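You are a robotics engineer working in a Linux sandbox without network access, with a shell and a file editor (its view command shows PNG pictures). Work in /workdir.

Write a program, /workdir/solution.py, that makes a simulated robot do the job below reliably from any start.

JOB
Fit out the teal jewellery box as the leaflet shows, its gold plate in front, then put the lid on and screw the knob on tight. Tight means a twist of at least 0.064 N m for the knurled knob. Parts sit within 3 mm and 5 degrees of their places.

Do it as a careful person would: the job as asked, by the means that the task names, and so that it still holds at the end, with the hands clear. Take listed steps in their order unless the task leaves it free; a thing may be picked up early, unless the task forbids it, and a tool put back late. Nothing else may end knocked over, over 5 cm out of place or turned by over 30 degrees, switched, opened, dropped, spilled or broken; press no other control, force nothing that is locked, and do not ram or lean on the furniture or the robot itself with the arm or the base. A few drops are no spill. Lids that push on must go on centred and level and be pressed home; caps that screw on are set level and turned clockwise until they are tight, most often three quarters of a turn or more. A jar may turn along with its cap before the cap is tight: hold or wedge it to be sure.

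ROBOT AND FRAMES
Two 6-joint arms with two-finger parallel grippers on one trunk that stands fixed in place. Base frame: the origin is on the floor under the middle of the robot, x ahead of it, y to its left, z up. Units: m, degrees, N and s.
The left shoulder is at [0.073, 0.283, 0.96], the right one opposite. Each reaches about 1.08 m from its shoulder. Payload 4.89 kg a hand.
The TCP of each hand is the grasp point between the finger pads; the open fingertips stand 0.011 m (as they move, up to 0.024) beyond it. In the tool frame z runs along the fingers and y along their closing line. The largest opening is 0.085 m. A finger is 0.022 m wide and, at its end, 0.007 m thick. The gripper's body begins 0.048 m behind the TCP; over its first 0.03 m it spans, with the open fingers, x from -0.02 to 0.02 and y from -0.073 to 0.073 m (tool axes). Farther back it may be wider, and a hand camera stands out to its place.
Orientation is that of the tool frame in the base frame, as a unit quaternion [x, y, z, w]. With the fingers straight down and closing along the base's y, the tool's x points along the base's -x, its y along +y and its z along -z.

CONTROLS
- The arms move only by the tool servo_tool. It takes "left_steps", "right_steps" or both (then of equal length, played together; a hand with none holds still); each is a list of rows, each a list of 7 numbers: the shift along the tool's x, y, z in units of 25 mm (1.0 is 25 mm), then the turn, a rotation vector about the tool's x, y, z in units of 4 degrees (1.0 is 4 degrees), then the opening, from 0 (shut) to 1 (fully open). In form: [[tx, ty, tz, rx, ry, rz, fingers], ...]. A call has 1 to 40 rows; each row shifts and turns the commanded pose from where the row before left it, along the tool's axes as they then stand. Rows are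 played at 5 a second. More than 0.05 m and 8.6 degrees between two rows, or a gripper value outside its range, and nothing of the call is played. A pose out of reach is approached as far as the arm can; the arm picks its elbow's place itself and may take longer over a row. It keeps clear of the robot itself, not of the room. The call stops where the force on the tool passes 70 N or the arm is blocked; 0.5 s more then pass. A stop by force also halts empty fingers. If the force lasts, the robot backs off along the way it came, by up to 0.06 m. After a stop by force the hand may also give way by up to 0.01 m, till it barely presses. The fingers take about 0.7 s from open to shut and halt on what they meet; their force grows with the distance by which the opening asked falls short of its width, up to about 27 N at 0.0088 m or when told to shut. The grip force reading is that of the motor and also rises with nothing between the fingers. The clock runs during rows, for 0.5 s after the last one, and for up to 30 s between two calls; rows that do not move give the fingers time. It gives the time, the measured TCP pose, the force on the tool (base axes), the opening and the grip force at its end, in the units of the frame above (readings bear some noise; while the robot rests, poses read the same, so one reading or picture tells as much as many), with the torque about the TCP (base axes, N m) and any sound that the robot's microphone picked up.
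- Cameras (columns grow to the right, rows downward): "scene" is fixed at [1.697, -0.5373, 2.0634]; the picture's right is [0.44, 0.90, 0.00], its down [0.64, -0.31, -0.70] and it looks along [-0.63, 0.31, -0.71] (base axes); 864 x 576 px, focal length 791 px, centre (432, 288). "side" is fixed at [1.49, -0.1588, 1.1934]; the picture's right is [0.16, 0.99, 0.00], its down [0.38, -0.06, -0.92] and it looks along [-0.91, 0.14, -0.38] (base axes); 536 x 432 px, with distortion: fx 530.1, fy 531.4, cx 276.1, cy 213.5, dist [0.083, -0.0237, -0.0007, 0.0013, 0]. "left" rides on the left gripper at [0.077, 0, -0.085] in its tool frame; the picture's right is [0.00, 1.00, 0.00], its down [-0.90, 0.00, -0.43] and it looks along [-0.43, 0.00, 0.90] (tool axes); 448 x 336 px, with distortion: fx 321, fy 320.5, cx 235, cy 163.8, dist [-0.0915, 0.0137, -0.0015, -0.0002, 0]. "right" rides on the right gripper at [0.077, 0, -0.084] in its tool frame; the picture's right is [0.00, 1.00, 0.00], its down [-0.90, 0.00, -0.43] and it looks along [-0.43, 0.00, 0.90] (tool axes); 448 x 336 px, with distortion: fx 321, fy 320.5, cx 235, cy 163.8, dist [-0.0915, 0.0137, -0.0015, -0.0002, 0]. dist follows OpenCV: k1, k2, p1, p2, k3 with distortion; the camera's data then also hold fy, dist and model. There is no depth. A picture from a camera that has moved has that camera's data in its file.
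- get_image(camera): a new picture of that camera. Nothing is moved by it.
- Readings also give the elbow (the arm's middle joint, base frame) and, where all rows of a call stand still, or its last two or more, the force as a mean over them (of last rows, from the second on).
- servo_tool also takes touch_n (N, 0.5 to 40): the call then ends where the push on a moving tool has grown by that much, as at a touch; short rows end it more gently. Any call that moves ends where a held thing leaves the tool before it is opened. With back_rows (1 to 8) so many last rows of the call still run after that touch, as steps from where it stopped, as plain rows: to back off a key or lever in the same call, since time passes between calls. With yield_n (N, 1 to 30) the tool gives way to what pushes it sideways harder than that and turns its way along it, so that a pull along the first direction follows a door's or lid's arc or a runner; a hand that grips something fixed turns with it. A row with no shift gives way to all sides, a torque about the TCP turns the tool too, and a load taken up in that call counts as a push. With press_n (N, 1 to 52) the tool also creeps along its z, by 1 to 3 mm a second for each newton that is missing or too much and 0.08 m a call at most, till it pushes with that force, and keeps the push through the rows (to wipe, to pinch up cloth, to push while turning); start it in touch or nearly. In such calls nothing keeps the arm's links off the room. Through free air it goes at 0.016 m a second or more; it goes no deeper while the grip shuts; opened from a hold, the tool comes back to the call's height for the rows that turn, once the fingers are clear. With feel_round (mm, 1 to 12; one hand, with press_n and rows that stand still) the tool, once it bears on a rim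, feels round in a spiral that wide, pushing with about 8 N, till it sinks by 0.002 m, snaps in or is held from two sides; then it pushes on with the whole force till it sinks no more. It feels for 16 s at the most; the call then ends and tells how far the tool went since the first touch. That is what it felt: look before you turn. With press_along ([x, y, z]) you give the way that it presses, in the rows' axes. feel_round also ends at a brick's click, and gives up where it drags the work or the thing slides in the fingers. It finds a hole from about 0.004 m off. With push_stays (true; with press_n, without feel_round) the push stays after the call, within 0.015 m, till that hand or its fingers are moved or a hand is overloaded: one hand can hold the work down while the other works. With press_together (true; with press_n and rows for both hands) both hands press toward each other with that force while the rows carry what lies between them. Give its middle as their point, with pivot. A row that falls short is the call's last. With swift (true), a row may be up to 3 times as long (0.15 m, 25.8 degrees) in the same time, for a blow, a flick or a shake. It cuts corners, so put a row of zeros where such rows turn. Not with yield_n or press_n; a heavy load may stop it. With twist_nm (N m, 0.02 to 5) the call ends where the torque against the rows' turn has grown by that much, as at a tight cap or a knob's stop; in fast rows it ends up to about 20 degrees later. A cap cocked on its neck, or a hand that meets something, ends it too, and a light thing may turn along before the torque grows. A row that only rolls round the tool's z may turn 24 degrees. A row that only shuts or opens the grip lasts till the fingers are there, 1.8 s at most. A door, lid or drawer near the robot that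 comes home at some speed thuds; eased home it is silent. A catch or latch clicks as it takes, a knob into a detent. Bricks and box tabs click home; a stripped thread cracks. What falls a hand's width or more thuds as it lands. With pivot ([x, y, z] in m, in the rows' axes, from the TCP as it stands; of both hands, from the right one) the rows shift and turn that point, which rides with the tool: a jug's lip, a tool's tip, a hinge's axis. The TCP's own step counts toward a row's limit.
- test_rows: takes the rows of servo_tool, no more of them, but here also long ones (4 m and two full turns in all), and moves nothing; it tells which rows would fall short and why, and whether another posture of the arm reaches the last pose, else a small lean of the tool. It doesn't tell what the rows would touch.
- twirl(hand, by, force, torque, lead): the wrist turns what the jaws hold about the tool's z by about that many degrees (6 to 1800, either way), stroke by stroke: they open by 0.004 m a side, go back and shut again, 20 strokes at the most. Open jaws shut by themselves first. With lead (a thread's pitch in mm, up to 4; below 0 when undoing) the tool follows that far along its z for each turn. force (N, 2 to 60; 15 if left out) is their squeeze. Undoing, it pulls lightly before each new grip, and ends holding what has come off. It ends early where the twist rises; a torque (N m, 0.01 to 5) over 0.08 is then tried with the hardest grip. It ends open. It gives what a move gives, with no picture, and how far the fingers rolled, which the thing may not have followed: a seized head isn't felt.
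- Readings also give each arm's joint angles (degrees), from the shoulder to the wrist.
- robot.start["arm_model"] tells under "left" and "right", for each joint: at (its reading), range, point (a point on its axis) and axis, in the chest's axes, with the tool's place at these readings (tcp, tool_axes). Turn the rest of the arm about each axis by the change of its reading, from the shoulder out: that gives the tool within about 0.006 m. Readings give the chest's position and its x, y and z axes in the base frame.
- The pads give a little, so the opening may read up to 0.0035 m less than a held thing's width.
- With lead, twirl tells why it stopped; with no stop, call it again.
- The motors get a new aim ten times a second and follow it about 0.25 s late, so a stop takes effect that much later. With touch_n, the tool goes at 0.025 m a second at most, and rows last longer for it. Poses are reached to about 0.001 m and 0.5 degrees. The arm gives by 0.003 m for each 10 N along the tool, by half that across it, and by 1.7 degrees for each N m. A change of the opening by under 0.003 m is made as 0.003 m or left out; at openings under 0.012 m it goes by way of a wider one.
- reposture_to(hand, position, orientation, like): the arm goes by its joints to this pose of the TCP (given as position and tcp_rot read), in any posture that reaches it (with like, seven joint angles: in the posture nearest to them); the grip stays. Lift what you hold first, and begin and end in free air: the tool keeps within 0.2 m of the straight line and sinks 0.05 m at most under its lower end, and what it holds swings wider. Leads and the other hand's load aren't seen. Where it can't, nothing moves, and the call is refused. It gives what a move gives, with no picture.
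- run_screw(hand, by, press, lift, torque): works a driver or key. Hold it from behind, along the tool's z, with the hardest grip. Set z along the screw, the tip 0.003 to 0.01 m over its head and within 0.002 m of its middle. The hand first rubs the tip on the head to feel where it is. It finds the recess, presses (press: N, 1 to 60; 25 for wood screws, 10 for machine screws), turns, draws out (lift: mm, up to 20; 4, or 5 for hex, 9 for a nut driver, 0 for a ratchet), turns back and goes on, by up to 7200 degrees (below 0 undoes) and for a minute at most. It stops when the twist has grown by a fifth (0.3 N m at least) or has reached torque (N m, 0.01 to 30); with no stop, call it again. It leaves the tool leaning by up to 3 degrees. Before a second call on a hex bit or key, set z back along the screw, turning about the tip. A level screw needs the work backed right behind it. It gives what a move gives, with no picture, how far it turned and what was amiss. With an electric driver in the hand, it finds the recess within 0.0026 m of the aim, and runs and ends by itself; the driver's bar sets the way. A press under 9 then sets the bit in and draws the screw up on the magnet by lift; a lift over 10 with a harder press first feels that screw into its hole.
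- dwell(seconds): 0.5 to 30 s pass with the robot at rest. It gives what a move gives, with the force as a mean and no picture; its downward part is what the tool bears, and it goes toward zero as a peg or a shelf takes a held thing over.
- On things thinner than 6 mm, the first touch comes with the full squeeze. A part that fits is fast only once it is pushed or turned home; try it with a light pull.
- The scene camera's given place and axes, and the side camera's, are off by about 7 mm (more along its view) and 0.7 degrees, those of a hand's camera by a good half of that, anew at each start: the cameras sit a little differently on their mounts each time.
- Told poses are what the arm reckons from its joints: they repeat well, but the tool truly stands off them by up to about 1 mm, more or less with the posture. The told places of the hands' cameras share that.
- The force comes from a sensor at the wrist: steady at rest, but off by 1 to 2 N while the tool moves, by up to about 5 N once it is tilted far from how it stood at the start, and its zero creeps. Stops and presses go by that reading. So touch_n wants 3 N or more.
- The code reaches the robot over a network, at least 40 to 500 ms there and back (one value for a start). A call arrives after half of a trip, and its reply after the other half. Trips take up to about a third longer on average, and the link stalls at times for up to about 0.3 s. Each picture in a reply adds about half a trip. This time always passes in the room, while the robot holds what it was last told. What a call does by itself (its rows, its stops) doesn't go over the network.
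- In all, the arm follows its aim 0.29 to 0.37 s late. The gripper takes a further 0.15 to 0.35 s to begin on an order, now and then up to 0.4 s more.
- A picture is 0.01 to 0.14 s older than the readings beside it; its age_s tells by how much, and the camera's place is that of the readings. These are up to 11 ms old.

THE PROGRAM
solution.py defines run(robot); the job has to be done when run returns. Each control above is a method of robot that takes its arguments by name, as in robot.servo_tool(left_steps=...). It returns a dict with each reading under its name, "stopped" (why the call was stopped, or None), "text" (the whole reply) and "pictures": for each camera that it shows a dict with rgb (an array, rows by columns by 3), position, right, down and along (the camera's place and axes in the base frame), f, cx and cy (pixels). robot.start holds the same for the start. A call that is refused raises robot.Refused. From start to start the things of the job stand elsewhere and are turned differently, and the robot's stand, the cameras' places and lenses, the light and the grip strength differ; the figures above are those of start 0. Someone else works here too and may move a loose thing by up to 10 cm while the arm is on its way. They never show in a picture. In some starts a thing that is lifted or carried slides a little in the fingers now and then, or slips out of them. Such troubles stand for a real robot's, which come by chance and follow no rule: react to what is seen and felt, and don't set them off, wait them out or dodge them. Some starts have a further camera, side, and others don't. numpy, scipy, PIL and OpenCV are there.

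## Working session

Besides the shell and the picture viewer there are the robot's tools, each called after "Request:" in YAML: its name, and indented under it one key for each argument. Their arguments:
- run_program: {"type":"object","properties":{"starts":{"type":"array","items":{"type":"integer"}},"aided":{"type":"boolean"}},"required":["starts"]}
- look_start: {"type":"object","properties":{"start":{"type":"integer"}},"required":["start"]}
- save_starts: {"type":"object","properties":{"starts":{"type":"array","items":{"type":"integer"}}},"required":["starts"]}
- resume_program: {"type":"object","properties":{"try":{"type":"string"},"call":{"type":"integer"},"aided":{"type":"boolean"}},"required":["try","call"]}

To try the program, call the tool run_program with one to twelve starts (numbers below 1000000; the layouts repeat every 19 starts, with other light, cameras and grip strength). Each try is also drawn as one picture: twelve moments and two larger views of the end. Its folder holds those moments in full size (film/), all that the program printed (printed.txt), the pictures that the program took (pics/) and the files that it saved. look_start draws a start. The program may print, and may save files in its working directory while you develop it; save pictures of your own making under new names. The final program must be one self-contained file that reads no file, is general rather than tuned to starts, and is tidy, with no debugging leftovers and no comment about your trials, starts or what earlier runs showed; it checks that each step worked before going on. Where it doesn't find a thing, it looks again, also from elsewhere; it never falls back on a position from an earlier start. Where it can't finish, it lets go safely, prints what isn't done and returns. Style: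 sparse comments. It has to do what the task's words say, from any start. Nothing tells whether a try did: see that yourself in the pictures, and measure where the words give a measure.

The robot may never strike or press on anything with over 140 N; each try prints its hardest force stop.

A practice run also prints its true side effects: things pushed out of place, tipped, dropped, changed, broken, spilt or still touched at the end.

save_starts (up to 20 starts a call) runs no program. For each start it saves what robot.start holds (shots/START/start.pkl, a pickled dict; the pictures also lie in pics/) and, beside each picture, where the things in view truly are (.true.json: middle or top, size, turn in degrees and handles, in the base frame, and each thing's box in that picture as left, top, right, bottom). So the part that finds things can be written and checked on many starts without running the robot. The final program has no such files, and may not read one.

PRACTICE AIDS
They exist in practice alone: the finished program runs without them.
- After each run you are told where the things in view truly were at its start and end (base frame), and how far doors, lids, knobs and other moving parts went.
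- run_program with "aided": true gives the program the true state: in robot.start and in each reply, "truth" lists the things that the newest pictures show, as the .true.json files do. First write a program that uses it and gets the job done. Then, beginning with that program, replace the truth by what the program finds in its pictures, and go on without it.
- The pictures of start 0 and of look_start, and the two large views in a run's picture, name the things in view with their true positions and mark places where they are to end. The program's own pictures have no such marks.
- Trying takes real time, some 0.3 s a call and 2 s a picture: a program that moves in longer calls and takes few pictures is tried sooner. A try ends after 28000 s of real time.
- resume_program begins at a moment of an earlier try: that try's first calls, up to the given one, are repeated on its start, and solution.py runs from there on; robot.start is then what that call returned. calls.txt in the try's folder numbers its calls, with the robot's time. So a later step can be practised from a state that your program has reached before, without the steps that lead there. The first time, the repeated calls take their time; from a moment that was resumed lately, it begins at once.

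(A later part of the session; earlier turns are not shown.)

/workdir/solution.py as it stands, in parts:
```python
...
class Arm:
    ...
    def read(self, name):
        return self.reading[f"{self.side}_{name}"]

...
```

```bash
cd /workdir && sed -n 1010,1400p solution.py
```

```text
# ---------------------------------------------------------------- the table and what is on it

LOOSE_KINDS = {LID: 1, RACK: 1, RING_PAD: 2, PILLOW: 1, EARRING_PAD: 1, KNOB: 1}
LEAFLET_HEIGHT, LEAFLET_SLOPE = 0.28, 0.3


class Bench:
    """Knows where the things are, moves the arms between them and looks with the right hand's camera."""

    def __init__(self, robot):
        self.robot = robot
        self.arm, self.left = Arm(robot, "right"), Arm(robot, "left")
        self.camera = Camera()
        self.mount = inv(self.arm.pose) @ View(robot.start["pictures"]["right"], self.camera).told
        self.table, self.fence, self.area = TABLE_GUESS, np.inf, None
        self.box = None
        self.things, self.fitted = [], []
        self.gauged, self.vain_searches = False, 0

    def all(self, kind):
        return [thing for thing in self.things if thing.kind is kind]

    def others(self, thing):
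        return [other for other in self.things if other is not thing] + [self.left.hand] * bool(self.left.load)

    def leaflet_room(self, points):
        """The leaflet stands beyond all the things, on the left, and leans away from them."""
        height = points[:, 2] - self.table
        return np.maximum(self.fence + LEAFLET_SLOPE * height - points[:, 1], height - LEAFLET_HEIGHT).min()

    def bulk(self, arm, T):
        points = hand_points(arm.opening)
        return apply(T, np.vstack([points, apply(arm.held, arm.load.kind.corners)]) if arm.load else points)

    def lifted(self, arm, T):
        """T, raised till the hand and its load are above everything on the table."""
        tops = [thing.corners[:, 2].max() for thing in self.things if thing is not arm.load]
        rise = max(tops + [self.table + 0.05]) + 0.018 - self.bulk(arm, T)[:, 2].min()
        return arm.within_reach(raised(T, rise)) if rise > 0 else T

    def cleared(self, arm, T):
        T = self.lifted(arm, T)
        return pose((0, min(0, self.leaflet_room(self.bulk(arm, T))), 0)) @ T

    def travel(self, arm, T):
        A, B = self.lifted(arm, arm.aim), self.lifted(arm, T)
        route = [self.cleared(arm, U) for U in arm.swing(A, B)]
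        arm.move(A, *route, B, T)

    def parking(self, arm):
        """A place at the side, and the way to it above the leaflet."""
        height = self.table + LEAFLET_HEIGHT + 0.14
        side = np.sign(arm.base[1])
        return [pose((arm.base[0] + 0.3, arm.base[1] + side * 0.2, height), DOWN),
                pose((arm.base[0] + 0.4, side * 0.12, height), DOWN)]

    def park(self, arm):
        place, gate = self.parking(arm)
        if gap(arm.aim, place)[0] > 0.02:
            if arm.aim[2, 3] < place[2, 3] - 0.02:
                self.travel(arm, gate)
            arm.move(*arm.swing(arm.aim, place), place)

    def call_left(self):
        self.park(self.arm)
        place, gate = self.parking(self.left)
        self.left.move(*self.left.swing(place, gate), gate)

    def picture(self):
        """A new picture, placed by the tool's own reading so that what is seen agrees with where the hand goes."""
        view = View(self.robot.get_image(camera="right")["pictures"]["right"], self.camera, [self.arm.fingers])
        view.told[:3, 3] += self.arm.pose[:3, 3] - (view.told @ inv(self.mount))[:3, 3]
        return view

    def viewpoint(self, point, distance, yaw, tilt):
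        """A tool pose that has the point in the picture's middle, leaning outward as far as the reach needs."""
        outward = (point - self.arm.base)[:2] / np.linalg.norm((point - self.arm.base)[:2])
        for lean in range(0, 50, 5):
            R = rot(np.radians(lean) * np.array([outward[1], -outward[0], 0])) @ rz(yaw) @ ry(-tilt) @ DOWN
            T = self.cleared(self.arm, pose(point - R @ (self.mount[:3, 3] + distance * self.mount[:3, 2]), R))
            if self.arm.posture(T, 16) is not None:
                return T
        return None

    def look(self, *sights):
        """Pictures for all those sights (point, distance, yaw, tilt) that the arm can take up."""
        self.arm.opening = FULL_OPENING
        views = []
        for point, *rest in sights:
            T = self.viewpoint(np.array(point, float), *rest)
            if T is not None:
                with contextlib.suppress(Mishap):
                    self.travel(self.arm, T)
                    views.append(self.picture())
        return views

    def find_box(self, views):
        self.camera.white = np.median([view.table_colour() for view in views], axis=0)
        for view in views:
            view.balance()
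        _, T = best(entry for view in views for entry in detect(view, BOX, self.table, 2, (0.02, 0.02, 0.03, 0, 0, 0.5)))
        if T is None:
            return
        middle, side = apply(T, UP * RIM), 90 + wrap(yaw_of(T), 180)
        close = self.look(*[(middle + rz(yaw) @ [ahead, 0, 0], distance, yaw, tilt) for yaw, tilt, distance, ahead in (
            (-40, 0, 0.25, 0), (20, 22, 0.23, 0), (side, 8, 0.23, 0.01), (90, -12, 0.26, -0.02), (160, 0, 0.25, 0))])
        T, share = calibrate(close + [view for view in views if in_sight(view, BOX, T) > 0.7], self.camera, T)
        if share > 0.68:
            self.box, self.table = Thing(BOX, T), T[2, 3]
        else:
            self.camera.error = np.zeros(6)
        return close

    def gather(self, views, kind):
        """Poses of all things of that kind in the pictures, the surest first."""
        found = sorted((entry for view in views for entry in detect(view, kind, self.table)), key=lambda e: -e[0])
        sure = []
        for _, T in distinct(found, 8, lambda a, b: gap(a[1], b[1])[0] < 0.6 * kind.size[1]):
            seeing = [view for view in views if in_sight(view, kind, T) > 0.7]
            sure += [best_turn(seeing, kind, T)] if seeing else []
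        return [T for score, T in sorted(sure, key=lambda entry: -entry[0]) if score > 0.4]

    def face_box(self, views):
        """Turns the box's frame so that the gold plate is in front."""
        side = 90 + wrap(yaw_of(self.box.pose), 180)
        for yaw in (side, side - 40, side + 40, side - 180, None):
            vote = plate_in_front(views, self.box.pose, self.others(self.box))
            if vote is not None and abs(vote) > 0.5:
                self.box.pose = self.box.pose @ pose(R=rz(180 * (vote < 0)))
                return
            if yaw is not None:
                views = self.look((self.box.centre + rz(yaw) @ [-0.05, 0, 0], 0.22, yaw, 15))
        raise Failed("the box's gold plate was not found")

    def survey(self):
        views, close = [], []
        for shift in (0.0, 0.07, -0.07):
            views = self.look(*[((x + shift, y + shift / 2, self.table), 0.45, 15 + 400 * shift, -10) for x, y in (
                (0.42, -0.1), (0.42, 0.1), (0.65, 0.12), (0.65, -0.1), (0.87, -0.1), (0.87, 0.12))])
            close = close if self.box else self.find_box(views)
            for kind, count in LOOSE_KINDS.items():
                if self.box and len(self.all(kind)) < count:
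                    for T in self.gather(views, kind):
                        if len(self.all(kind)) < count and all(gap(T, twin.pose)[0] > 0.04 for twin in self.all(kind)):
                            self.things.append(Thing(kind, T))
            missing = [kind.name for kind, count in LOOSE_KINDS.items() if len(self.all(kind)) < count]
            if not missing:
                break
        else:
            raise Failed("not found: " + ", ".join(missing if self.box else ["box"]))
        self.things.append(self.box)
        for kind, y in zip((SHORT_DIVIDER, SHORT_DIVIDER, LONG_DIVIDER), GROOVES):
            self.things.append(Thing(kind, self.all(RACK)[0].pose @ pose(np.array([0, y, GROOVE_FLOOR]) * MM)))
        corners = np.vstack([thing.corners[:, :2] for thing in self.things])
        self.area, self.fence = cv2.convexHull(corners.astype(np.float32)), corners[:, 1].max() + 0.035
        self.face_box(views + close)

    def shift(self, thing, T):
        """Notes a new pose; what sits in the thing or is fitted to it goes along."""
        group = [thing]
        if thing is self.box or thing in self.fitted:
            group = [self.box, *self.fitted]
        elif thing.kind is RACK:
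            group += [other for other in self.things if other.kind in DIVIDERS and thing.distance(other.pose[:3, 3]) < MM]
        change = T @ inv(thing.pose)
        for member in group:
            member.pose = change @ member.pose

    def refit(self, thing, view):
        """Brings the thing's pose up to date from a close picture."""
        level = thing.pose[2, 2] > 0.9999
        freedom = (0.003, 0.003, 0, 0, 0, 0.03) if level else (0.0015, 0.0015, 0.0015, 0.02, 0.02, 0.02)
        hidden = [other for other in self.others(thing) if not (thing in self.fitted and other in (self.box, *self.fitted))]
        T, share = fit([view], thing.kind.model, thing.pose, freedom, hidden=hidden)
        if share < 0.8 and thing.kind in (BOX, LID):
            starts = [thing.pose @ pose(np.array(shift) * MM) for shift in grid((-6, 0, 6), (-6, 0, 6), [0])]
            share, T = best(fit([view], thing.kind.model, start, freedom, hidden=hidden)[::-1] for start in starts)
        colour = view.shows(thing.kind.colour, apply(T, thing.kind.core), hidden)
        if share < (0.6 if thing is self.box else 0.45) or thing.kind in PADS and colour.sum() < 0.5 * len(colour):
            raise Mishap(f"the {thing.kind.name} is not where it was")
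        if thing.kind in (RING_PAD, PILLOW):
            right, wrong = (likeness([view], thing.kind, turned(thing.kind, T, rz(turn)), hidden) for turn in (0, 90))
            if wrong > right + 0.15:
                raise Mishap(f"the {thing.kind.name} lies the other way round")
        self.shift(thing, T)

    def follow(self, host):
        """Looks for the box, the rack or the fitted lid where it was and round about."""
        kind, hidden = host.kind, [thing for thing in self.things if thing.kind in (LID, *PADS) and thing is not host]
        hidden = [thing for thing in hidden if thing not in self.fitted]
        views = self.look((host.centre, 0.36, 0, -10), (host.centre, 0.36, 90, -10))
        if views:
            starts = [host.pose] + [T @ pose(R=rz(180 * (T[:2, 0] @ host.pose[:2, 0] < 0)))
                                    for T in patches(views, kind, host.centre, 0.2, [host.pose[2, 3]], 3)]
            share, T = best(fit(views, kind.model, T, (0.02, 0.02, 0, 0, 0, 0.3), (16, 11, 7, 4, 2.5), hidden)[::-1]
                            for T in starts)
            if share > 0.55:
                self.shift(host, T)

    def settled(self, kind, T):
        """T, made plain where the thing's shape or a nearly level stand allows it."""
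        if kind is PILLOW and T[2, 2] < 0 or kind in DIVIDERS and T[2, 2] < -0.8:
            T = turned(kind, T, rx(180))
        if kind is KNOB:
            T = T @ pose(R=rz(np.degrees(np.arctan2(T[2, 1], T[2, 0]))))
        axis = np.abs(T[2, :3]).argmax()
        up = T[:3, axis] * np.sign(T[2, axis])
        level = turned(kind, T, rot(T[:3, :3].T @ np.cross(up, UP)))
        height = apply(level, kind.corners)[:, 2].min() - self.table
        if up[2] > np.cos(np.radians(8 if kind in (KNOB, *PADS) else 2.5)) and abs(height) < 3 * MM:
            return raised(level, -height)
        return T

    def locate(self, thing):
        """Looks for a loose thing from all sides: where it last was, then all over the table."""
        kind, known = thing.kind, self.others(thing)
        spots = [np.array([x, y, self.table + 0.02]) for x in np.arange(0.3, 1.1, 0.18) for y in (-0.18, 0, 0.18)]
        spots.sort(key=lambda spot: np.linalg.norm(spot - thing.centre))
        fallback = (0.0, None)
        for spot in [np.append(thing.centre[:2], self.table + 0.02)] + spots:
            for _ in range(2):
                distance = 0.33 if kind is LID else 0.27
                views = self.look(*[(spot, distance, yaw, 6) for yaw in (-100, -10, 80, 170)])
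                score, T = recognise(views, kind, spot, self.table, known) if len(views) > 1 else (0.0, None)
                if score < 0.3 or np.linalg.norm(apply(T, kind.middle)[:2] - spot[:2]) < 0.06:
                    break
                spot = np.append(apply(T, kind.middle)[:2], spot[2])
            fallback = best([fallback, (score, T)])
            if score > (0.65 if kind in DIVIDERS else 0.45):
                break
        else:
            self.vain_searches += 1
        if fallback[0] < 0.35 or self.vain_searches > 2:
            raise Failed(f"the {kind.name} is lost")
        thing.pose = self.settled(kind, fallback[1])


# ---------------------------------------------------------------- the job

def seat(x, y, z, turn=0):
    return pose((x * CELL, y * CELL, z), rz(turn))


STEPS = [
    (LONG_DIVIDER, seat(0, 0, FLOOR)),
    (SHORT_DIVIDER, seat(-0.5, 0, FLOOR, 90)),
    (SHORT_DIVIDER, seat(0.5, 0, FLOOR, 90)),
    (RING_PAD, seat(-1, 0.5, FLOOR)),
    (RING_PAD, seat(-1, -0.5, FLOOR)),
    (PILLOW, seat(0, -0.5, FLOOR)),
    (EARRING_PAD, seat(1, 0.5, FLOOR)),
    (LID, seat(0, 0, LEDGE)),
    (KNOB, seat(0, 0, LEDGE + BOSS_TOP)),
]
TRIES = 14
MOST_LEAN = 56
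SHIFTS = sorted(np.array(grid(range(-12, 13), range(-12, 13), [0])) * 0.01, key=np.linalg.norm)


def shortfall(grip, goal, floor):
    """How far above the goal a thing has to be let go for the fingers to stay above that height."""
    return max(0, floor + 1.5 * MM - Solid(finger_blocks(grip.width), goal @ grip.tool).corners[:, 2].min())


class Job(Bench):

    # ---- planning

    def strain(self, arm, thing, T, grip, opening):
        """How awkward that tool pose is; infinite where it is out of reach or the hand would touch something."""
        points = apply(backed(T, max(0, grip.slack - 3 * MM) * 2.2), np.vstack([hand_points(opening), hand_points(grip.width)]))
        low = points[points[:, 2] < T[2, 3] + 0.12]
        rooms = np.array([other.distance(low).min() for other in self.others(thing)
                          if np.linalg.norm(other.pose[:3, 3] - T[:3, 3]) < 0.3] + [1])
        if min(rooms.min(), points[:, 2].min() - self.table) < 0.8 * MM:
            return np.inf
        q = arm.posture(T, 8)
        if q is None or arm.posture(raised(backed(T, 0.01), 0.05), 5) is None:
            return np.inf
        joints = arm.chain(q)[2][2:]
        links = np.vstack([np.linspace(a, b, 6) for a, b in zip(joints, joints[1:])]) + (0, 0.05, -0.05)
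        leaflet = self.leaflet_room(np.vstack([points, links]))
        return (lean_of(T) / 2 + 15 * np.maximum(0, 1 - rooms / 0.012).sum() + 1000 * max(0, 0.01 - leaflet)
                + 2 * T[1, 0] + max(0, abs(q[-1]) - 150))

    def plan(self, arm, thing, grips, goals, floor):
        """The least awkward grip that takes the thing to one of the goals (cost, pose), and that goal; or None."""
        pairs = []
        for grip in grips:
            lean = lean_of(thing.pose @ grip.tool)
            if lean < MOST_LEAN:
                ends = [(grip.cost + extra, lean_of(goal @ grip.tool), goal) for extra, goal in goals]
                pairs += [(cost + (lean + end) / 2, cost, grip, goal) for cost, end, goal in ends if end < MOST_LEAN]

        @functools.lru_cache(None)
        def taking(grip):
            return 0 if arm.load else self.strain(arm, thing, thing.pose @ grip.tool, grip, grip.opening)

        choice, bound, tried = None, np.inf, 0
        for rough, cost, grip, goal in sorted(pairs, key=lambda pair: pair[0]):
            if rough > bound or tried > (60 if choice else 1500):
                break
            if cost + taking(grip) < bound:
                tried += 1
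                end = raised(goal, shortfall(grip, goal, floor)) @ grip.tool
                cost += taking(grip) + self.strain(arm, thing, end, grip, grip.width + 0.007)
                if cost < bound:
                    choice, bound = (grip, goal), cost
        return choice

    def spots(self, thing):
        """Roomy places on the table within easy reach of the right arm, each with a cost."""
        radius = np.linalg.norm(thing.kind.size[:2]) / 2
        points = np.array(grid(np.arange(0.3, 1.0, 0.02), np.arange(-0.3, 0.35, 0.02), [self.table]))
        inside = np.array([cv2.pointPolygonTest(self.area, (x, y), True) for x, y, _ in points])
        reach = self.arm.range_to(points)
        room = np.minimum(clearance(self.others(thing), points + 0.01 * UP), self.fence - 0.03 - points[:, 1])
        cost = (500 * np.maximum(0, radius + 0.05 - room) + 300 * np.maximum(0, radius + 0.03 - inside)
                + 150 * np.maximum(0, abs(reach - 0.65) - 0.1) + 20 * np.linalg.norm(points - thing.centre, axis=1))
        ranked = [(cost[i], points[i]) for i in cost.argsort() if inside[i] > 0.02 and reach[i] < 0.96]
        return distinct(ranked, 6, lambda a, b: np.linalg.norm(a[1] - b[1]) < 0.05)

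    def places(self, thing):
        """Poses for the thing on those places; the nearer to upright, the better."""
        kind, found = thing.kind, []
        faces = [np.eye(3)] + [rx(90), rx(-90)] * (kind is not LID) + [ry(90), ry(-90), rx(180)] * (kind in (KNOB, *PADS))
        for (cost, spot), yaw, face in itertools.product(self.spots(thing), range(0, 360, 30), faces):
            T = pose(spot, rz(yaw)) @ turned(kind, np.eye(4), face)
            T = raised(T, self.table - apply(T, kind.corners)[:, 2].min())
            if clearance(self.others(thing), apply(T, kind.skin[::3])).min() > 0.01:
                found.append((cost + 150 * (1 - face[2, 2]), T))
        return found

    # ---- taking and putting down

    def pick(self, arm, thing, grip):
        arm.opening = grip.opening
        self.travel(arm, backed(thing.pose @ grip.tool, 0.05))
        if arm is self.arm:
            self.refit(thing, self.picture())
        T = thing.pose @ grip.tool
        arm.move(backed(T, 0.028))
        if arm.meets(T, 6):
            if apply(inv(arm.pose), T[:3, 3])[2] > grip.slack:
                raise Mishap(f"the fingers met something at the {thing.kind.name}")
            arm.withdraw(0.8 * MM)
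        held = pose(apply(inv(arm.pose), T[:3, 3]) * (1, 0, 1)) @ inv(grip.tool)
        arm.grip(0)
        if abs(arm.width - grip.width) > min(2.5 * MM, 0.45 * grip.width):
            arm.grip(grip.opening)
            raise Mishap(f"the {thing.kind.name} is not in the grip")
        arm.load, arm.held, arm.hold = thing, held, grip
        if arm is self.arm and self.left.load:
            self.left.load = None
            self.left.grip(0.045)
            self.left.withdraw(0.08)
            self.park(self.left)
        arm.move(raised(arm.aim, 0.015), self.lifted(arm, raised(arm.aim, 0.015)))

    def let_down(self, arm):
        """Lowers the load till something bears it, and lets go."""
        arm.meets(raised(arm.aim, self.table - 0.002 - arm.load.corners[:, 2].min()), 5)
        arm.release()
        arm.withdraw(0.04)

    def put_down(self, arm, goal):
        self.travel(arm, raised(goal @ inv(arm.held), 0.02))
        self.let_down(arm)

    def slide(self, thing, top, shifts):
        """Presses on the thing there with shut fingers and draws it by the first of the shifts that has a free way."""
        arm, skin = self.arm, apply(thing.pose, thing.kind.skin)
        others = [other for other in self.others(thing) if thing is not self.box or other not in self.fitted]
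        least = min(clearance(others, skin).min(), 4 * MM) - 1.5 * MM
        shift = next((shift for shift in shifts if all(
            clearance(others, skin + share * shift).min() > least for share in np.linspace(0.1, 1, 10))), None)
        tools = [backed(pose(top, rz(self.bearing(top)) @ ry(-lean) @ rz(turn) @ DOWN), tip_reach(0))
                 for lean in range(0, 50, 10) for turn in range(-90, 91, 30)]
        ease, T = best((-self.strain(arm, thing, raised(T, 0.006), Grip(T, 0, 0), 0), T) for T in tools)
        if shift is None or np.isinf(ease):
            return False
        arm.opening = 0.0
        self.travel(arm, raised(T, 0.03))
        if arm.meets(raised(T, -0.012), 5):
            arm.play([STILL] * 3, press_n=8.0, press_along=list(-T[2, :3]))
            arm.steer([pose(shift) @ arm.aim], 0.004, press_n=8.0, press_along=list(-T[2, :3]))
        arm.withdraw(0.035)
        return True

    def make_room(self, thing):
```

```bash
cd /workdir && sed -n 1400,1800p solution.py
```

```text
    def make_room(self, thing):
        """Slides a thing that no finger can get beside to where it lies more freely, or takes a neighbour away."""
        skin, others = apply(thing.pose, thing.kind.skin[::2]), self.others(thing)

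        def merit(shift):
            x, y, _ = middle = thing.centre + shift
            rooms = np.minimum(clearance(others, skin + shift), 0.03)
            astray = max(0, 0.02 - cv2.pointPolygonTest(self.area, (x, y), True), self.arm.range_to(middle) - 0.85)
            return rooms.min() + rooms.mean() - 0.05 * np.linalg.norm(shift) - 0.5 * astray

        now = merit(0 * UP)
        shifts = sorted((shift for shift in SHIFTS if merit(shift) > now + 3 * MM), key=merit, reverse=True)
        rise = np.min(thing.kind.size / 2 / (np.abs(thing.pose[2, :3]) + 1e-6))
        if self.slide(thing, thing.centre + rise * UP, shifts):
            return
        loose = [other for other in others if other.kind in (KNOB, LID, *PADS) and other not in self.fitted]
        for other in sorted(loose, key=lambda other: other.distance(skin).min()):
            if other.distance(skin).min() < 0.04 and self.stage(other):
                return self.locate(other)
        raise Mishap(f"there is no way to take the {thing.kind.name}")

    def bring_near(self):
        """Draws the box back if it stands too far off for an upright hand, or too near the leaflet."""
        def excess(shift):
            return max(self.arm.range_to(self.box.centre + shift) - 0.845,
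                       self.box.corners[:, 1].max() + shift[1] - self.fence + 0.01)

        for _ in range(3):
            top = self.fitted[-1].top if self.fitted else apply(self.box.pose, UP * FLOOR)
            if excess(0 * UP) < 0 or not self.slide(self.box, top, [shift for shift in SHIFTS if excess(shift) < -0.015]):
                return
            self.follow(self.fitted[-1] if self.all(LID)[0] in self.fitted else self.box)

    def stage(self, thing):
        """Sets the thing down where and how it can be taken better; False if neither hand can take it."""
        places = self.places(thing)
        for arm in (self.arm, self.left):
            plan = self.plan(arm, thing, GRIPS[thing.kind], places, self.table)
            if plan:
                if arm is self.left:
                    self.call_left()
                self.pick(arm, thing, plan[0])
                self.put_down(arm, plan[1])
                self.park(self.left)
                return True
        return False

    def offer(self, thing):
        """The left hand takes a fallen divider by its edges and holds it out to the right hand; False if it can't."""
        stations = [(cost + abs(yaw) / 4, pose(spot + 0.1 * UP, rz(yaw) @ rx(50) @ rz(turn)))
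                    for cost, spot in self.spots(thing) for yaw in (-20, 0, 20) for turn in (0, 180)]
        plan = self.plan(self.left, thing, EDGE_GRIPS[thing.kind], stations, self.table)
        if plan:
            self.call_left()
            self.pick(self.left, thing, plan[0])
            self.travel(self.left, plan[1] @ inv(self.left.held))
        return bool(plan)

    def fetch(self, thing, seat):
        """Takes the thing so that it can go to its seat; gives that seat, or its like, in the box's frame."""
        kind = thing.kind
        grips = [grip for grip in GRIPS[kind] if kind is not KNOB or lean_of(grip.tool) < 1]
        floor = self.table + RIM * (kind in PADS)
        for _ in range(5):
            goals = [(0, self.box.pose @ seat @ pose(R=rz(turn))) for turn in range(0, 360, max(kind.period, 90))]
            plan = self.plan(self.arm, thing, grips, goals, floor)
            if plan:
                self.pick(self.arm, thing, plan[0])
                return inv(self.box.pose) @ plan[1]
            if self.left.load:
                break
            if kind not in DIVIDERS or not self.offer(thing):
                if not self.stage(thing):
                    self.make_room(thing)
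                self.locate(thing)
        raise Mishap(f"the {kind.name} cannot be taken")

    # ---- fitting

    def check_load(self, view):
        """Finds how the thing sits in the fingers now."""
        arm, kind = self.arm, self.arm.load.kind
        closing = np.abs(arm.held[1, :3])
        freedom = np.concatenate([0.003 * (1 - closing) + 0.0003, 0.05 * closing + 0.004])
        if kind is LID:
            freedom = (0.002, 0.002, 0.002, 0.02, 0.02, 0.05)
        T, share = fit([view], kind.model, arm.load.pose, freedom, (20, 14, 10, 6, 4, 2.5, 2.5))
        distance, angle = gap(T, arm.load.pose)
        if share > 0.5 and (kind is LID or distance > 1.5 * MM or angle > 4):
            arm.held = inv(arm.pose) @ T

    def level_on_rim(self, seat):
        """Sets the divider on a wall, which levels it in the fingers and tells how deep it sits in them."""
        arm = self.arm
        wall = np.array((0, 57.5, 0) if arm.load.kind is LONG_DIVIDER else (85.5, 0, 0)) * MM
        wall = min(wall, -wall, key=lambda point: arm.range_to(apply(self.box.pose, point)))
        T = self.box.pose @ pose(wall + UP * RIM, seat[:3, :3]) @ inv(arm.held)
        arm.move(raised(T, 0.015))
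        if not arm.meets(raised(T, -0.008), 7):
            raise Mishap("the box's rim was not felt")
        slid = arm.pose[2, 3] - T[2, 3]
        arm.held = inv(raised(T, slid)) @ T @ arm.held
        arm.move(raised(T, slid + 0.015))

    def slot_in(self, seat, near, far):
        """Dips one end of the divider in, slides it against the wall, levels and lowers it; False if it catches."""
        arm, goal = self.arm, self.box.pose @ seat
        half, end, depth = arm.load.kind.size[0] / 2, np.sign(arm.held[0, 0]), RIM - FLOOR

        def tool(dip, slide, height):
            corner = pose((end * half, 0, 0))
            tilt = pose((end * slide * MM, near * MM, height), rot(end * np.array([0, dip, near - far]) * MM / (2 * half)))
            return goal @ corner @ tilt @ inv(corner) @ inv(arm.held)

        short = -1.5 if arm.load.kind is LONG_DIVIDER else -2.5
        arm.move(tool(9, short, depth + 0.006))
        arm.move(tool(9, short, depth + 0.003))
        if not arm.meets(tool(9, short, depth - 0.0045), 4):
            arm.steer([tool(9, 1.1, depth - 0.0045)], 0.002)
            arm.meets(tool(0, 0.9, depth - 0.005), 5)
            arm.meets(tool(0, 0.1, -0.002), 6)
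        above = arm.load.pose[2, 3] - goal[2, 3]
        if above > 0.015:
            arm.move(raised(arm.aim, depth + 0.015 - above))
        return above <= 0.015

    def insert_divider(self, seat):
        arm = self.arm
        for near, far in ((0, 0), (0, 0), (0.7, 0.7), (-0.7, -0.7), (0.4, -0.8), (-0.4, 0.8), (0, 0)):
            self.level_on_rim(seat)
            arm.move(raised(self.box.pose @ seat, RIM - FLOOR + 0.015) @ inv(arm.held))
            view = self.picture()
            self.refit(self.box, view)
            T, share = fit([view], arm.load.kind.ends, arm.load.pose, (0.004, 0.0003, 0, 0, 0, 0), (14, 10, 6, 4, 2.5))
            if share > 0.7 and gap(T, arm.load.pose)[0] > 1.2 * MM:
                arm.held = arm.held @ pose(apply(inv(arm.load.pose), T[:3, 3]) * (1, 0, 0))
            if self.slot_in(seat, near, far):
                return
        raise Mishap(f"the {arm.load.kind.name} does not go in")

    def peck_in(self, seat):
        """Lowers the thing, and again a little aside each time that it lands on an edge."""
        arm, goal, depth = self.arm, self.box.pose @ seat, RIM - seat[2, 3]
        floor = self.table + RIM * (arm.load.kind in PADS)
        stop = shortfall(Grip(inv(arm.held), arm.hold.width, 0), goal, floor) or -0.002
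        arm.move(raised(goal, depth + 0.006) @ inv(arm.held))
        for x, y in [(0, 0), (1, 0), (-1, 0), (0, 1), (0, -1), (1, 1), (-1, -1), (1, -1), (-1, 1),
                     (2.2, 0), (-2.2, 0), (0, 2.2), (0, -2.2)]:
            T = goal @ pose((x * MM, y * MM, 0)) @ inv(arm.held)
            arm.move(raised(T, depth + 0.003))
            arm.meets(raised(T, stop), 5)
            if arm.pose[2, 3] - T[2, 3] < depth - 0.004:
                return
        raise Mishap(f"the {arm.load.kind.name} does not go in")

    def insert(self, thing, seat):
        arm = self.arm
        seat = self.fetch(thing, seat)
        if thing.kind is KNOB:
            return self.set_on_stud()
        self.travel(arm, raised(self.box.pose @ seat, RIM - seat[2, 3] + 0.015) @ inv(arm.held))
        view = self.picture()
        if thing.kind is not LID:
            self.refit(self.box, view)
        if thing.kind in DIVIDERS:
            self.insert_divider(seat)
        else:
            self.check_load(view)
            self.peck_in(seat)
        arm.release()
        thing.pose = self.box.pose @ seat
        arm.withdraw(0.035)

    def press(self, point, *forces):
        """Presses there with shut fingers, harder if they stop a little high; gives how far above it they stop."""
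        arm = self.arm
        yaw = self.bearing(point) + np.clip(-arm.read("joint angles")[-1], -120, 120)
        T = pose(point + UP * tip_reach(0), rz(yaw) @ DOWN)
        arm.opening = 0.0
        self.travel(arm, raised(T, 0.03))
        for newtons in forces:
            arm.meets(raised(T, -0.005 - newtons * 0.3 * MM), newtons)
            above = arm.pose[2, 3] - T[2, 3]
            arm.withdraw(0.003)
            if not MM < above < 0.02:
                break
        arm.withdraw(0.03)
        return above

    def gauge(self):
        """Feels the box's floor, since heights from pictures alone are a little off."""
        above = self.press(apply(self.box.pose, UP * FLOOR), 8)
        self.arm.withdraw(0.03)
        self.refit(self.box, self.picture())
        if not -5 * MM < above < 8 * MM:
            raise Mishap("the box's floor was not felt")
        self.gauged = True
        self.table += above
        self.camera.error[:3] -= above * self.mount[2, :3]
        for thing in self.things:
            thing.pose = raised(thing.pose, above)

    def press_home(self, thing, seat):
        top = Thing(thing.kind, self.box.pose @ seat).top
        if not -3 * MM < self.press(top, *((20, 40) if thing.kind is LID else (8, 20))) < 1.8 * MM:
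            raise Mishap(f"the {thing.kind.name} is not home")

    def sits(self, thing, seat):
        T = inv(self.box.pose @ seat) @ thing.pose
        height = 7 * MM if thing.kind is KNOB else 4.5 * MM
        return (np.linalg.norm(T[:2, 3]) < 3 * MM and abs(T[2, 3]) < height and T[2, 2] > np.cos(np.radians(9))
                and abs(wrap(yaw_of(T), thing.kind.period)) < 5)

    def inspect(self, thing, seat):
        """Checks in a picture that the thing is in its seat, the right way round."""
        kind = thing.kind
        hidden = [] if kind is LID else self.others(thing)
        views = self.look((thing.centre, 0.24, 90 + wrap(yaw_of(self.box.pose), 180), -8))
        if not views:
            raise Mishap(f"the {kind.name} cannot be seen")
        if kind is not LID:
            self.refit(self.box, views[0])
        turns = [0, 90] if kind is RING_PAD else [0]
        starts = [self.box.pose @ seat @ pose(R=rz(turn)) for turn in turns]
        score, thing.pose = best_fit(views, kind, starts, (0.002, 0.002, 0, 0, 0, 0.05), hidden, 3 * MM)
        if score < (0.15 if kind is PILLOW else 0.35) or not self.sits(thing, seat):
            self.locate(thing)
            if not self.sits(thing, seat):
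                raise Mishap(f"the {kind.name} is not in its seat")

    # ---- the knob

    def bearing(self, point):
        return np.degrees(np.arctan2(*(point - self.arm.base)[1::-1]))

    def knob_grip(self):
        """The tool round the knob on its stud, with the wrist wound back for a long stroke."""
        boss = apply(self.all(LID)[0].pose, UP * BOSS_TOP)
        return pose(boss + UP * (tip_reach(0.024) + 5.5 * MM), rz(self.bearing(boss) + 110) @ DOWN)

    def set_on_stud(self):
        arm, lid = self.arm, self.all(LID)[0]

        def tool(height):
            R = self.knob_grip()[:3, :3]
            return pose(apply(lid.pose, UP * (BOSS_TOP + height)) - R @ arm.held[:3, 3], R)

        self.travel(arm, tool(0.02))
        view = self.picture()
        self.check_load(view)
        self.refit(lid, view)
        if lean_of(arm.held) > 8:
            raise Mishap("the knob is cocked in the fingers")
        arm.move(tool(0.015))
        if not arm.meets(tool(-0.004), 4):
            raise Mishap("the stud was not felt")
        arm.load = None

    def twist(self):
        readings = []
        for _ in range(2):
            self.arm.play([STILL])
            readings.append(self.arm.read("moment")[2])
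        return np.mean(readings)

    def screw(self):
        """Turns the knob stroke by stroke till the twist that the fingers let go of shows that it is tight."""
        arm = self.arm
        for _ in range(14):
            if arm.opening > 0:
                T = self.knob_grip()
                if gap(arm.aim, T)[0] > 0.012:
                    arm.opening = 0.038
                    self.travel(arm, raised(T, 0.03))
                    if arm.meets(T, 6):
                        raise Mishap("the fingers met something at the knob")
                else:
                    arm.move(*arm.swing(arm.aim, T), T)
                arm.grip(0)
            if abs(arm.width - 0.0245) > 0.002:
                arm.grip(0.036)
                raise Mishap("the knob is not on its stud")
            zero = self.twist()
            if not arm.play([[0, 0, 0, 0, 0, 1.5]] * 40, press_n=4.0, twist_nm=0.07):
                felt = [0]
                while len(felt) < 30 and felt[-1] < 0.14 and np.sum(np.array(felt) > 0.095) < 8:
                    arm.play([STILL] * 2 + [[0, 0, 0, 0, 0, 0.27]] + [STILL] * 2, press_n=5.0)
                    felt.append(arm.read("moment")[2] - zero)
            arm.aim = arm.pose
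            twist = self.twist()
            arm.grip(0.036)
            twist -= self.twist()
            if twist > 0.085:
                arm.withdraw(0.03)
                return
        raise Mishap("the knob does not get tight")

    # ---- the whole

    def free_hands(self):
        """Puts down what is held, or lets it go as low as can be, and takes the hands away."""
        for arm in (self.left, self.arm):
            with contextlib.suppress(Mishap):
                if arm.load:
                    hold = Grip(inv(arm.held), arm.hold.width, arm.hold.opening)
                    plan = self.plan(arm, arm.load, [hold], self.places(arm.load), self.table)
                    if plan:
                        self.put_down(arm, plan[1])
            with contextlib.suppress(Mishap):
                if arm.load:
                    self.let_down(arm)
            if arm.aim[2, 3] < self.table + 0.12:
                arm.withdraw(0.04)
        self.park(self.left)

    def take_stock(self, thing):
        self.free_hands()
        self.follow(self.all(LID)[0] if thing.kind is KNOB else self.box)
        if thing.kind in DIVIDERS:
            self.follow(self.all(RACK)[0])
        self.locate(thing)

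    def install(self, thing, seat):
        placed = False
        for attempt in range(TRIES):
            try:
                if attempt:
                    self.take_stock(thing)
                    placed = self.sits(thing, seat) and (thing.kind is KNOB or not placed)
                self.bring_near()
                if not self.gauged:
                    self.gauge()
                if not placed:
                    self.insert(thing, seat)
                if thing.kind is KNOB:
                    self.screw()
                self.press_home(thing, seat)
                if thing.kind is not KNOB:
                    self.inspect(thing, seat)
                self.fitted.append(thing)
                return
            except Mishap as mishap:
                trouble = mishap
        raise Failed(str(trouble))

    def do(self):
        self.left.move(raised(self.left.aim, max(0.05, self.parking(self.left)[0][2, 3] - self.left.aim[2, 3])))
        self.park(self.left)
        self.survey()
        for kind, place in STEPS:
            self.install(next(thing for thing in self.all(kind) if thing not in self.fitted), place)


def run(robot):
    job = Job(robot)
    try:
        job.do()
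    except (Failed, Mishap, robot.Refused) as trouble:
        print(f"Stopped: {trouble}. Not fitted:", ", ".join(kind.name for kind, _ in STEPS[len(job.fitted):]))
    try:
        job.free_hands()
        job.park(job.arm)
    except (Mishap, robot.Refused) as trouble:
        print(f"The hands may not be clear: {trouble}.")
```

```bash
cd /workdir && python3 - <<'E'
import ast,re,collections
s=open('solution.py').read()
t=ast.parse(s)
words=collections.Counter(re.findall(r'[A-Za-z_]\w*',s))
defs=set()
for n in ast.walk(t):
    if isinstance(n,(ast.FunctionDef,ast.ClassDef)): defs.add(n.name)
    if isinstance(n,ast.Name) and isinstance(n.ctx,ast.Store): defs.add(n.id)
    if isinstance(n,ast.Attribute) and isinstance(n.ctx,ast.Store): defs.add(n.attr)
    if isinstance(n,ast.alias): defs.add(n.name)
print('once:',[d for d in defs if words[d]==1])
for f in ast.walk(t):
    if isinstance(f,ast.FunctionDef):
        st={n.id for n in ast.walk(f) if isinstance(n,ast.Name) and isinstance(n.ctx,ast.Store)}|{a.arg for a in f.args.args}
        ld={n.id for n in ast.walk(f) if isinstance(n,ast.Name) and isinstance(n.ctx,ast.Load)}
        u=st-ld-{'_','self'}
        if u: print(f.name,u)
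print(max(map(len,s.splitlines())))
print([w for w in ('open(','truth','note','pickle','import os') if w in s])
E
cat tmp/ck.py; md5sum solution.py; cp solution.py hold/final_v3.py
```

```text
once: []
128
[]
import pickle,sys,glob,re,numpy as np
SEAT={'long divider':[(0,0,.758,0,180)],'short divider':[(-27.75,0,.758,90,180),(27.75,0,.758,90,180)],'ring pad':[(-55.5,27.75,.7635,0,180),(-55.5,-27.75,.7635,0,180)],
'watch pillow':[(0,-27.75,.7635,0,180)],'earring pad':[(55.5,27.75,.7635,0,90)],'teal box lid':[(0,0,.781,0,180)],'knurled knob':[(0,0,.809,0,1)]}
def check(things):
    b=next(t for t in things if t[0]=='teal jewellery box');a=np.radians(b[2]);R=np.array([[np.cos(a),np.sin(a)],[-np.sin(a),np.cos(a)]])
    worst=[0,0,0];bad=[];n=0;used=set()
    for name,c,yaw in things:
        if name not in SEAT: continue
        p=R@(np.array(c[:2])-b[1][:2])*1000
        s=min(SEAT[name],key=lambda s:np.hypot(*(p-s[:2])));used.add((name,s))
        e=[np.hypot(*(p-s[:2])),abs(c[2]-s[2])*1000,abs((yaw-b[2]-s[3]+s[4]/2)%s[4]-s[4]/2)]
        worst=np.maximum(worst,e)
        if e[0]>3 or e[1]>1.6 or e[2]>5: bad.append((name,np.round(e,1).tolist()))
    return ('OK ' if not bad and len(used)==9 else 'BAD')+' xy %.1f z %.1f yaw %.0f n=%d '%(*worst,len(used))+str(bad or '')
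if __name__=='__main__':
  if sys.argv[1].endswith('.txt'):
    for l in open(sys.argv[1]):
        if 'middle' in l: print(l.split(':')[0],check([(m[0].strip(),eval(m[1]),float(m[2])) for m in re.findall(r'([a-z ]+) middle (\[.*?\]), turned (-?[\d.]+)',l.split(':',1)[1])]))
  else:
    for d in sorted(glob.glob(f'/workdir/runs/{sys.argv[1]}_start*')):
        s,log=pickle.load(open(d+'/log.pkl','rb'))
        last={}
        for k,a,o in log:
            g={}
            for t in o.get('truth',[]): g.setdefault(t['name'],[]).append((t['name'],t['centre'],t.get('yaw',0)))
            last.update(g)
        snd=sorted({l for k,a,o in log for l in o['text'].split('\n') if re.search('crack|thud|click|sound|heard',l)})
        print(d.split('/')[-1],check(sum(last.values(),[])),[x[:60] for x in snd] or '')
974775d6e84f23afa7dbcb96aa849e86  solution.py
```

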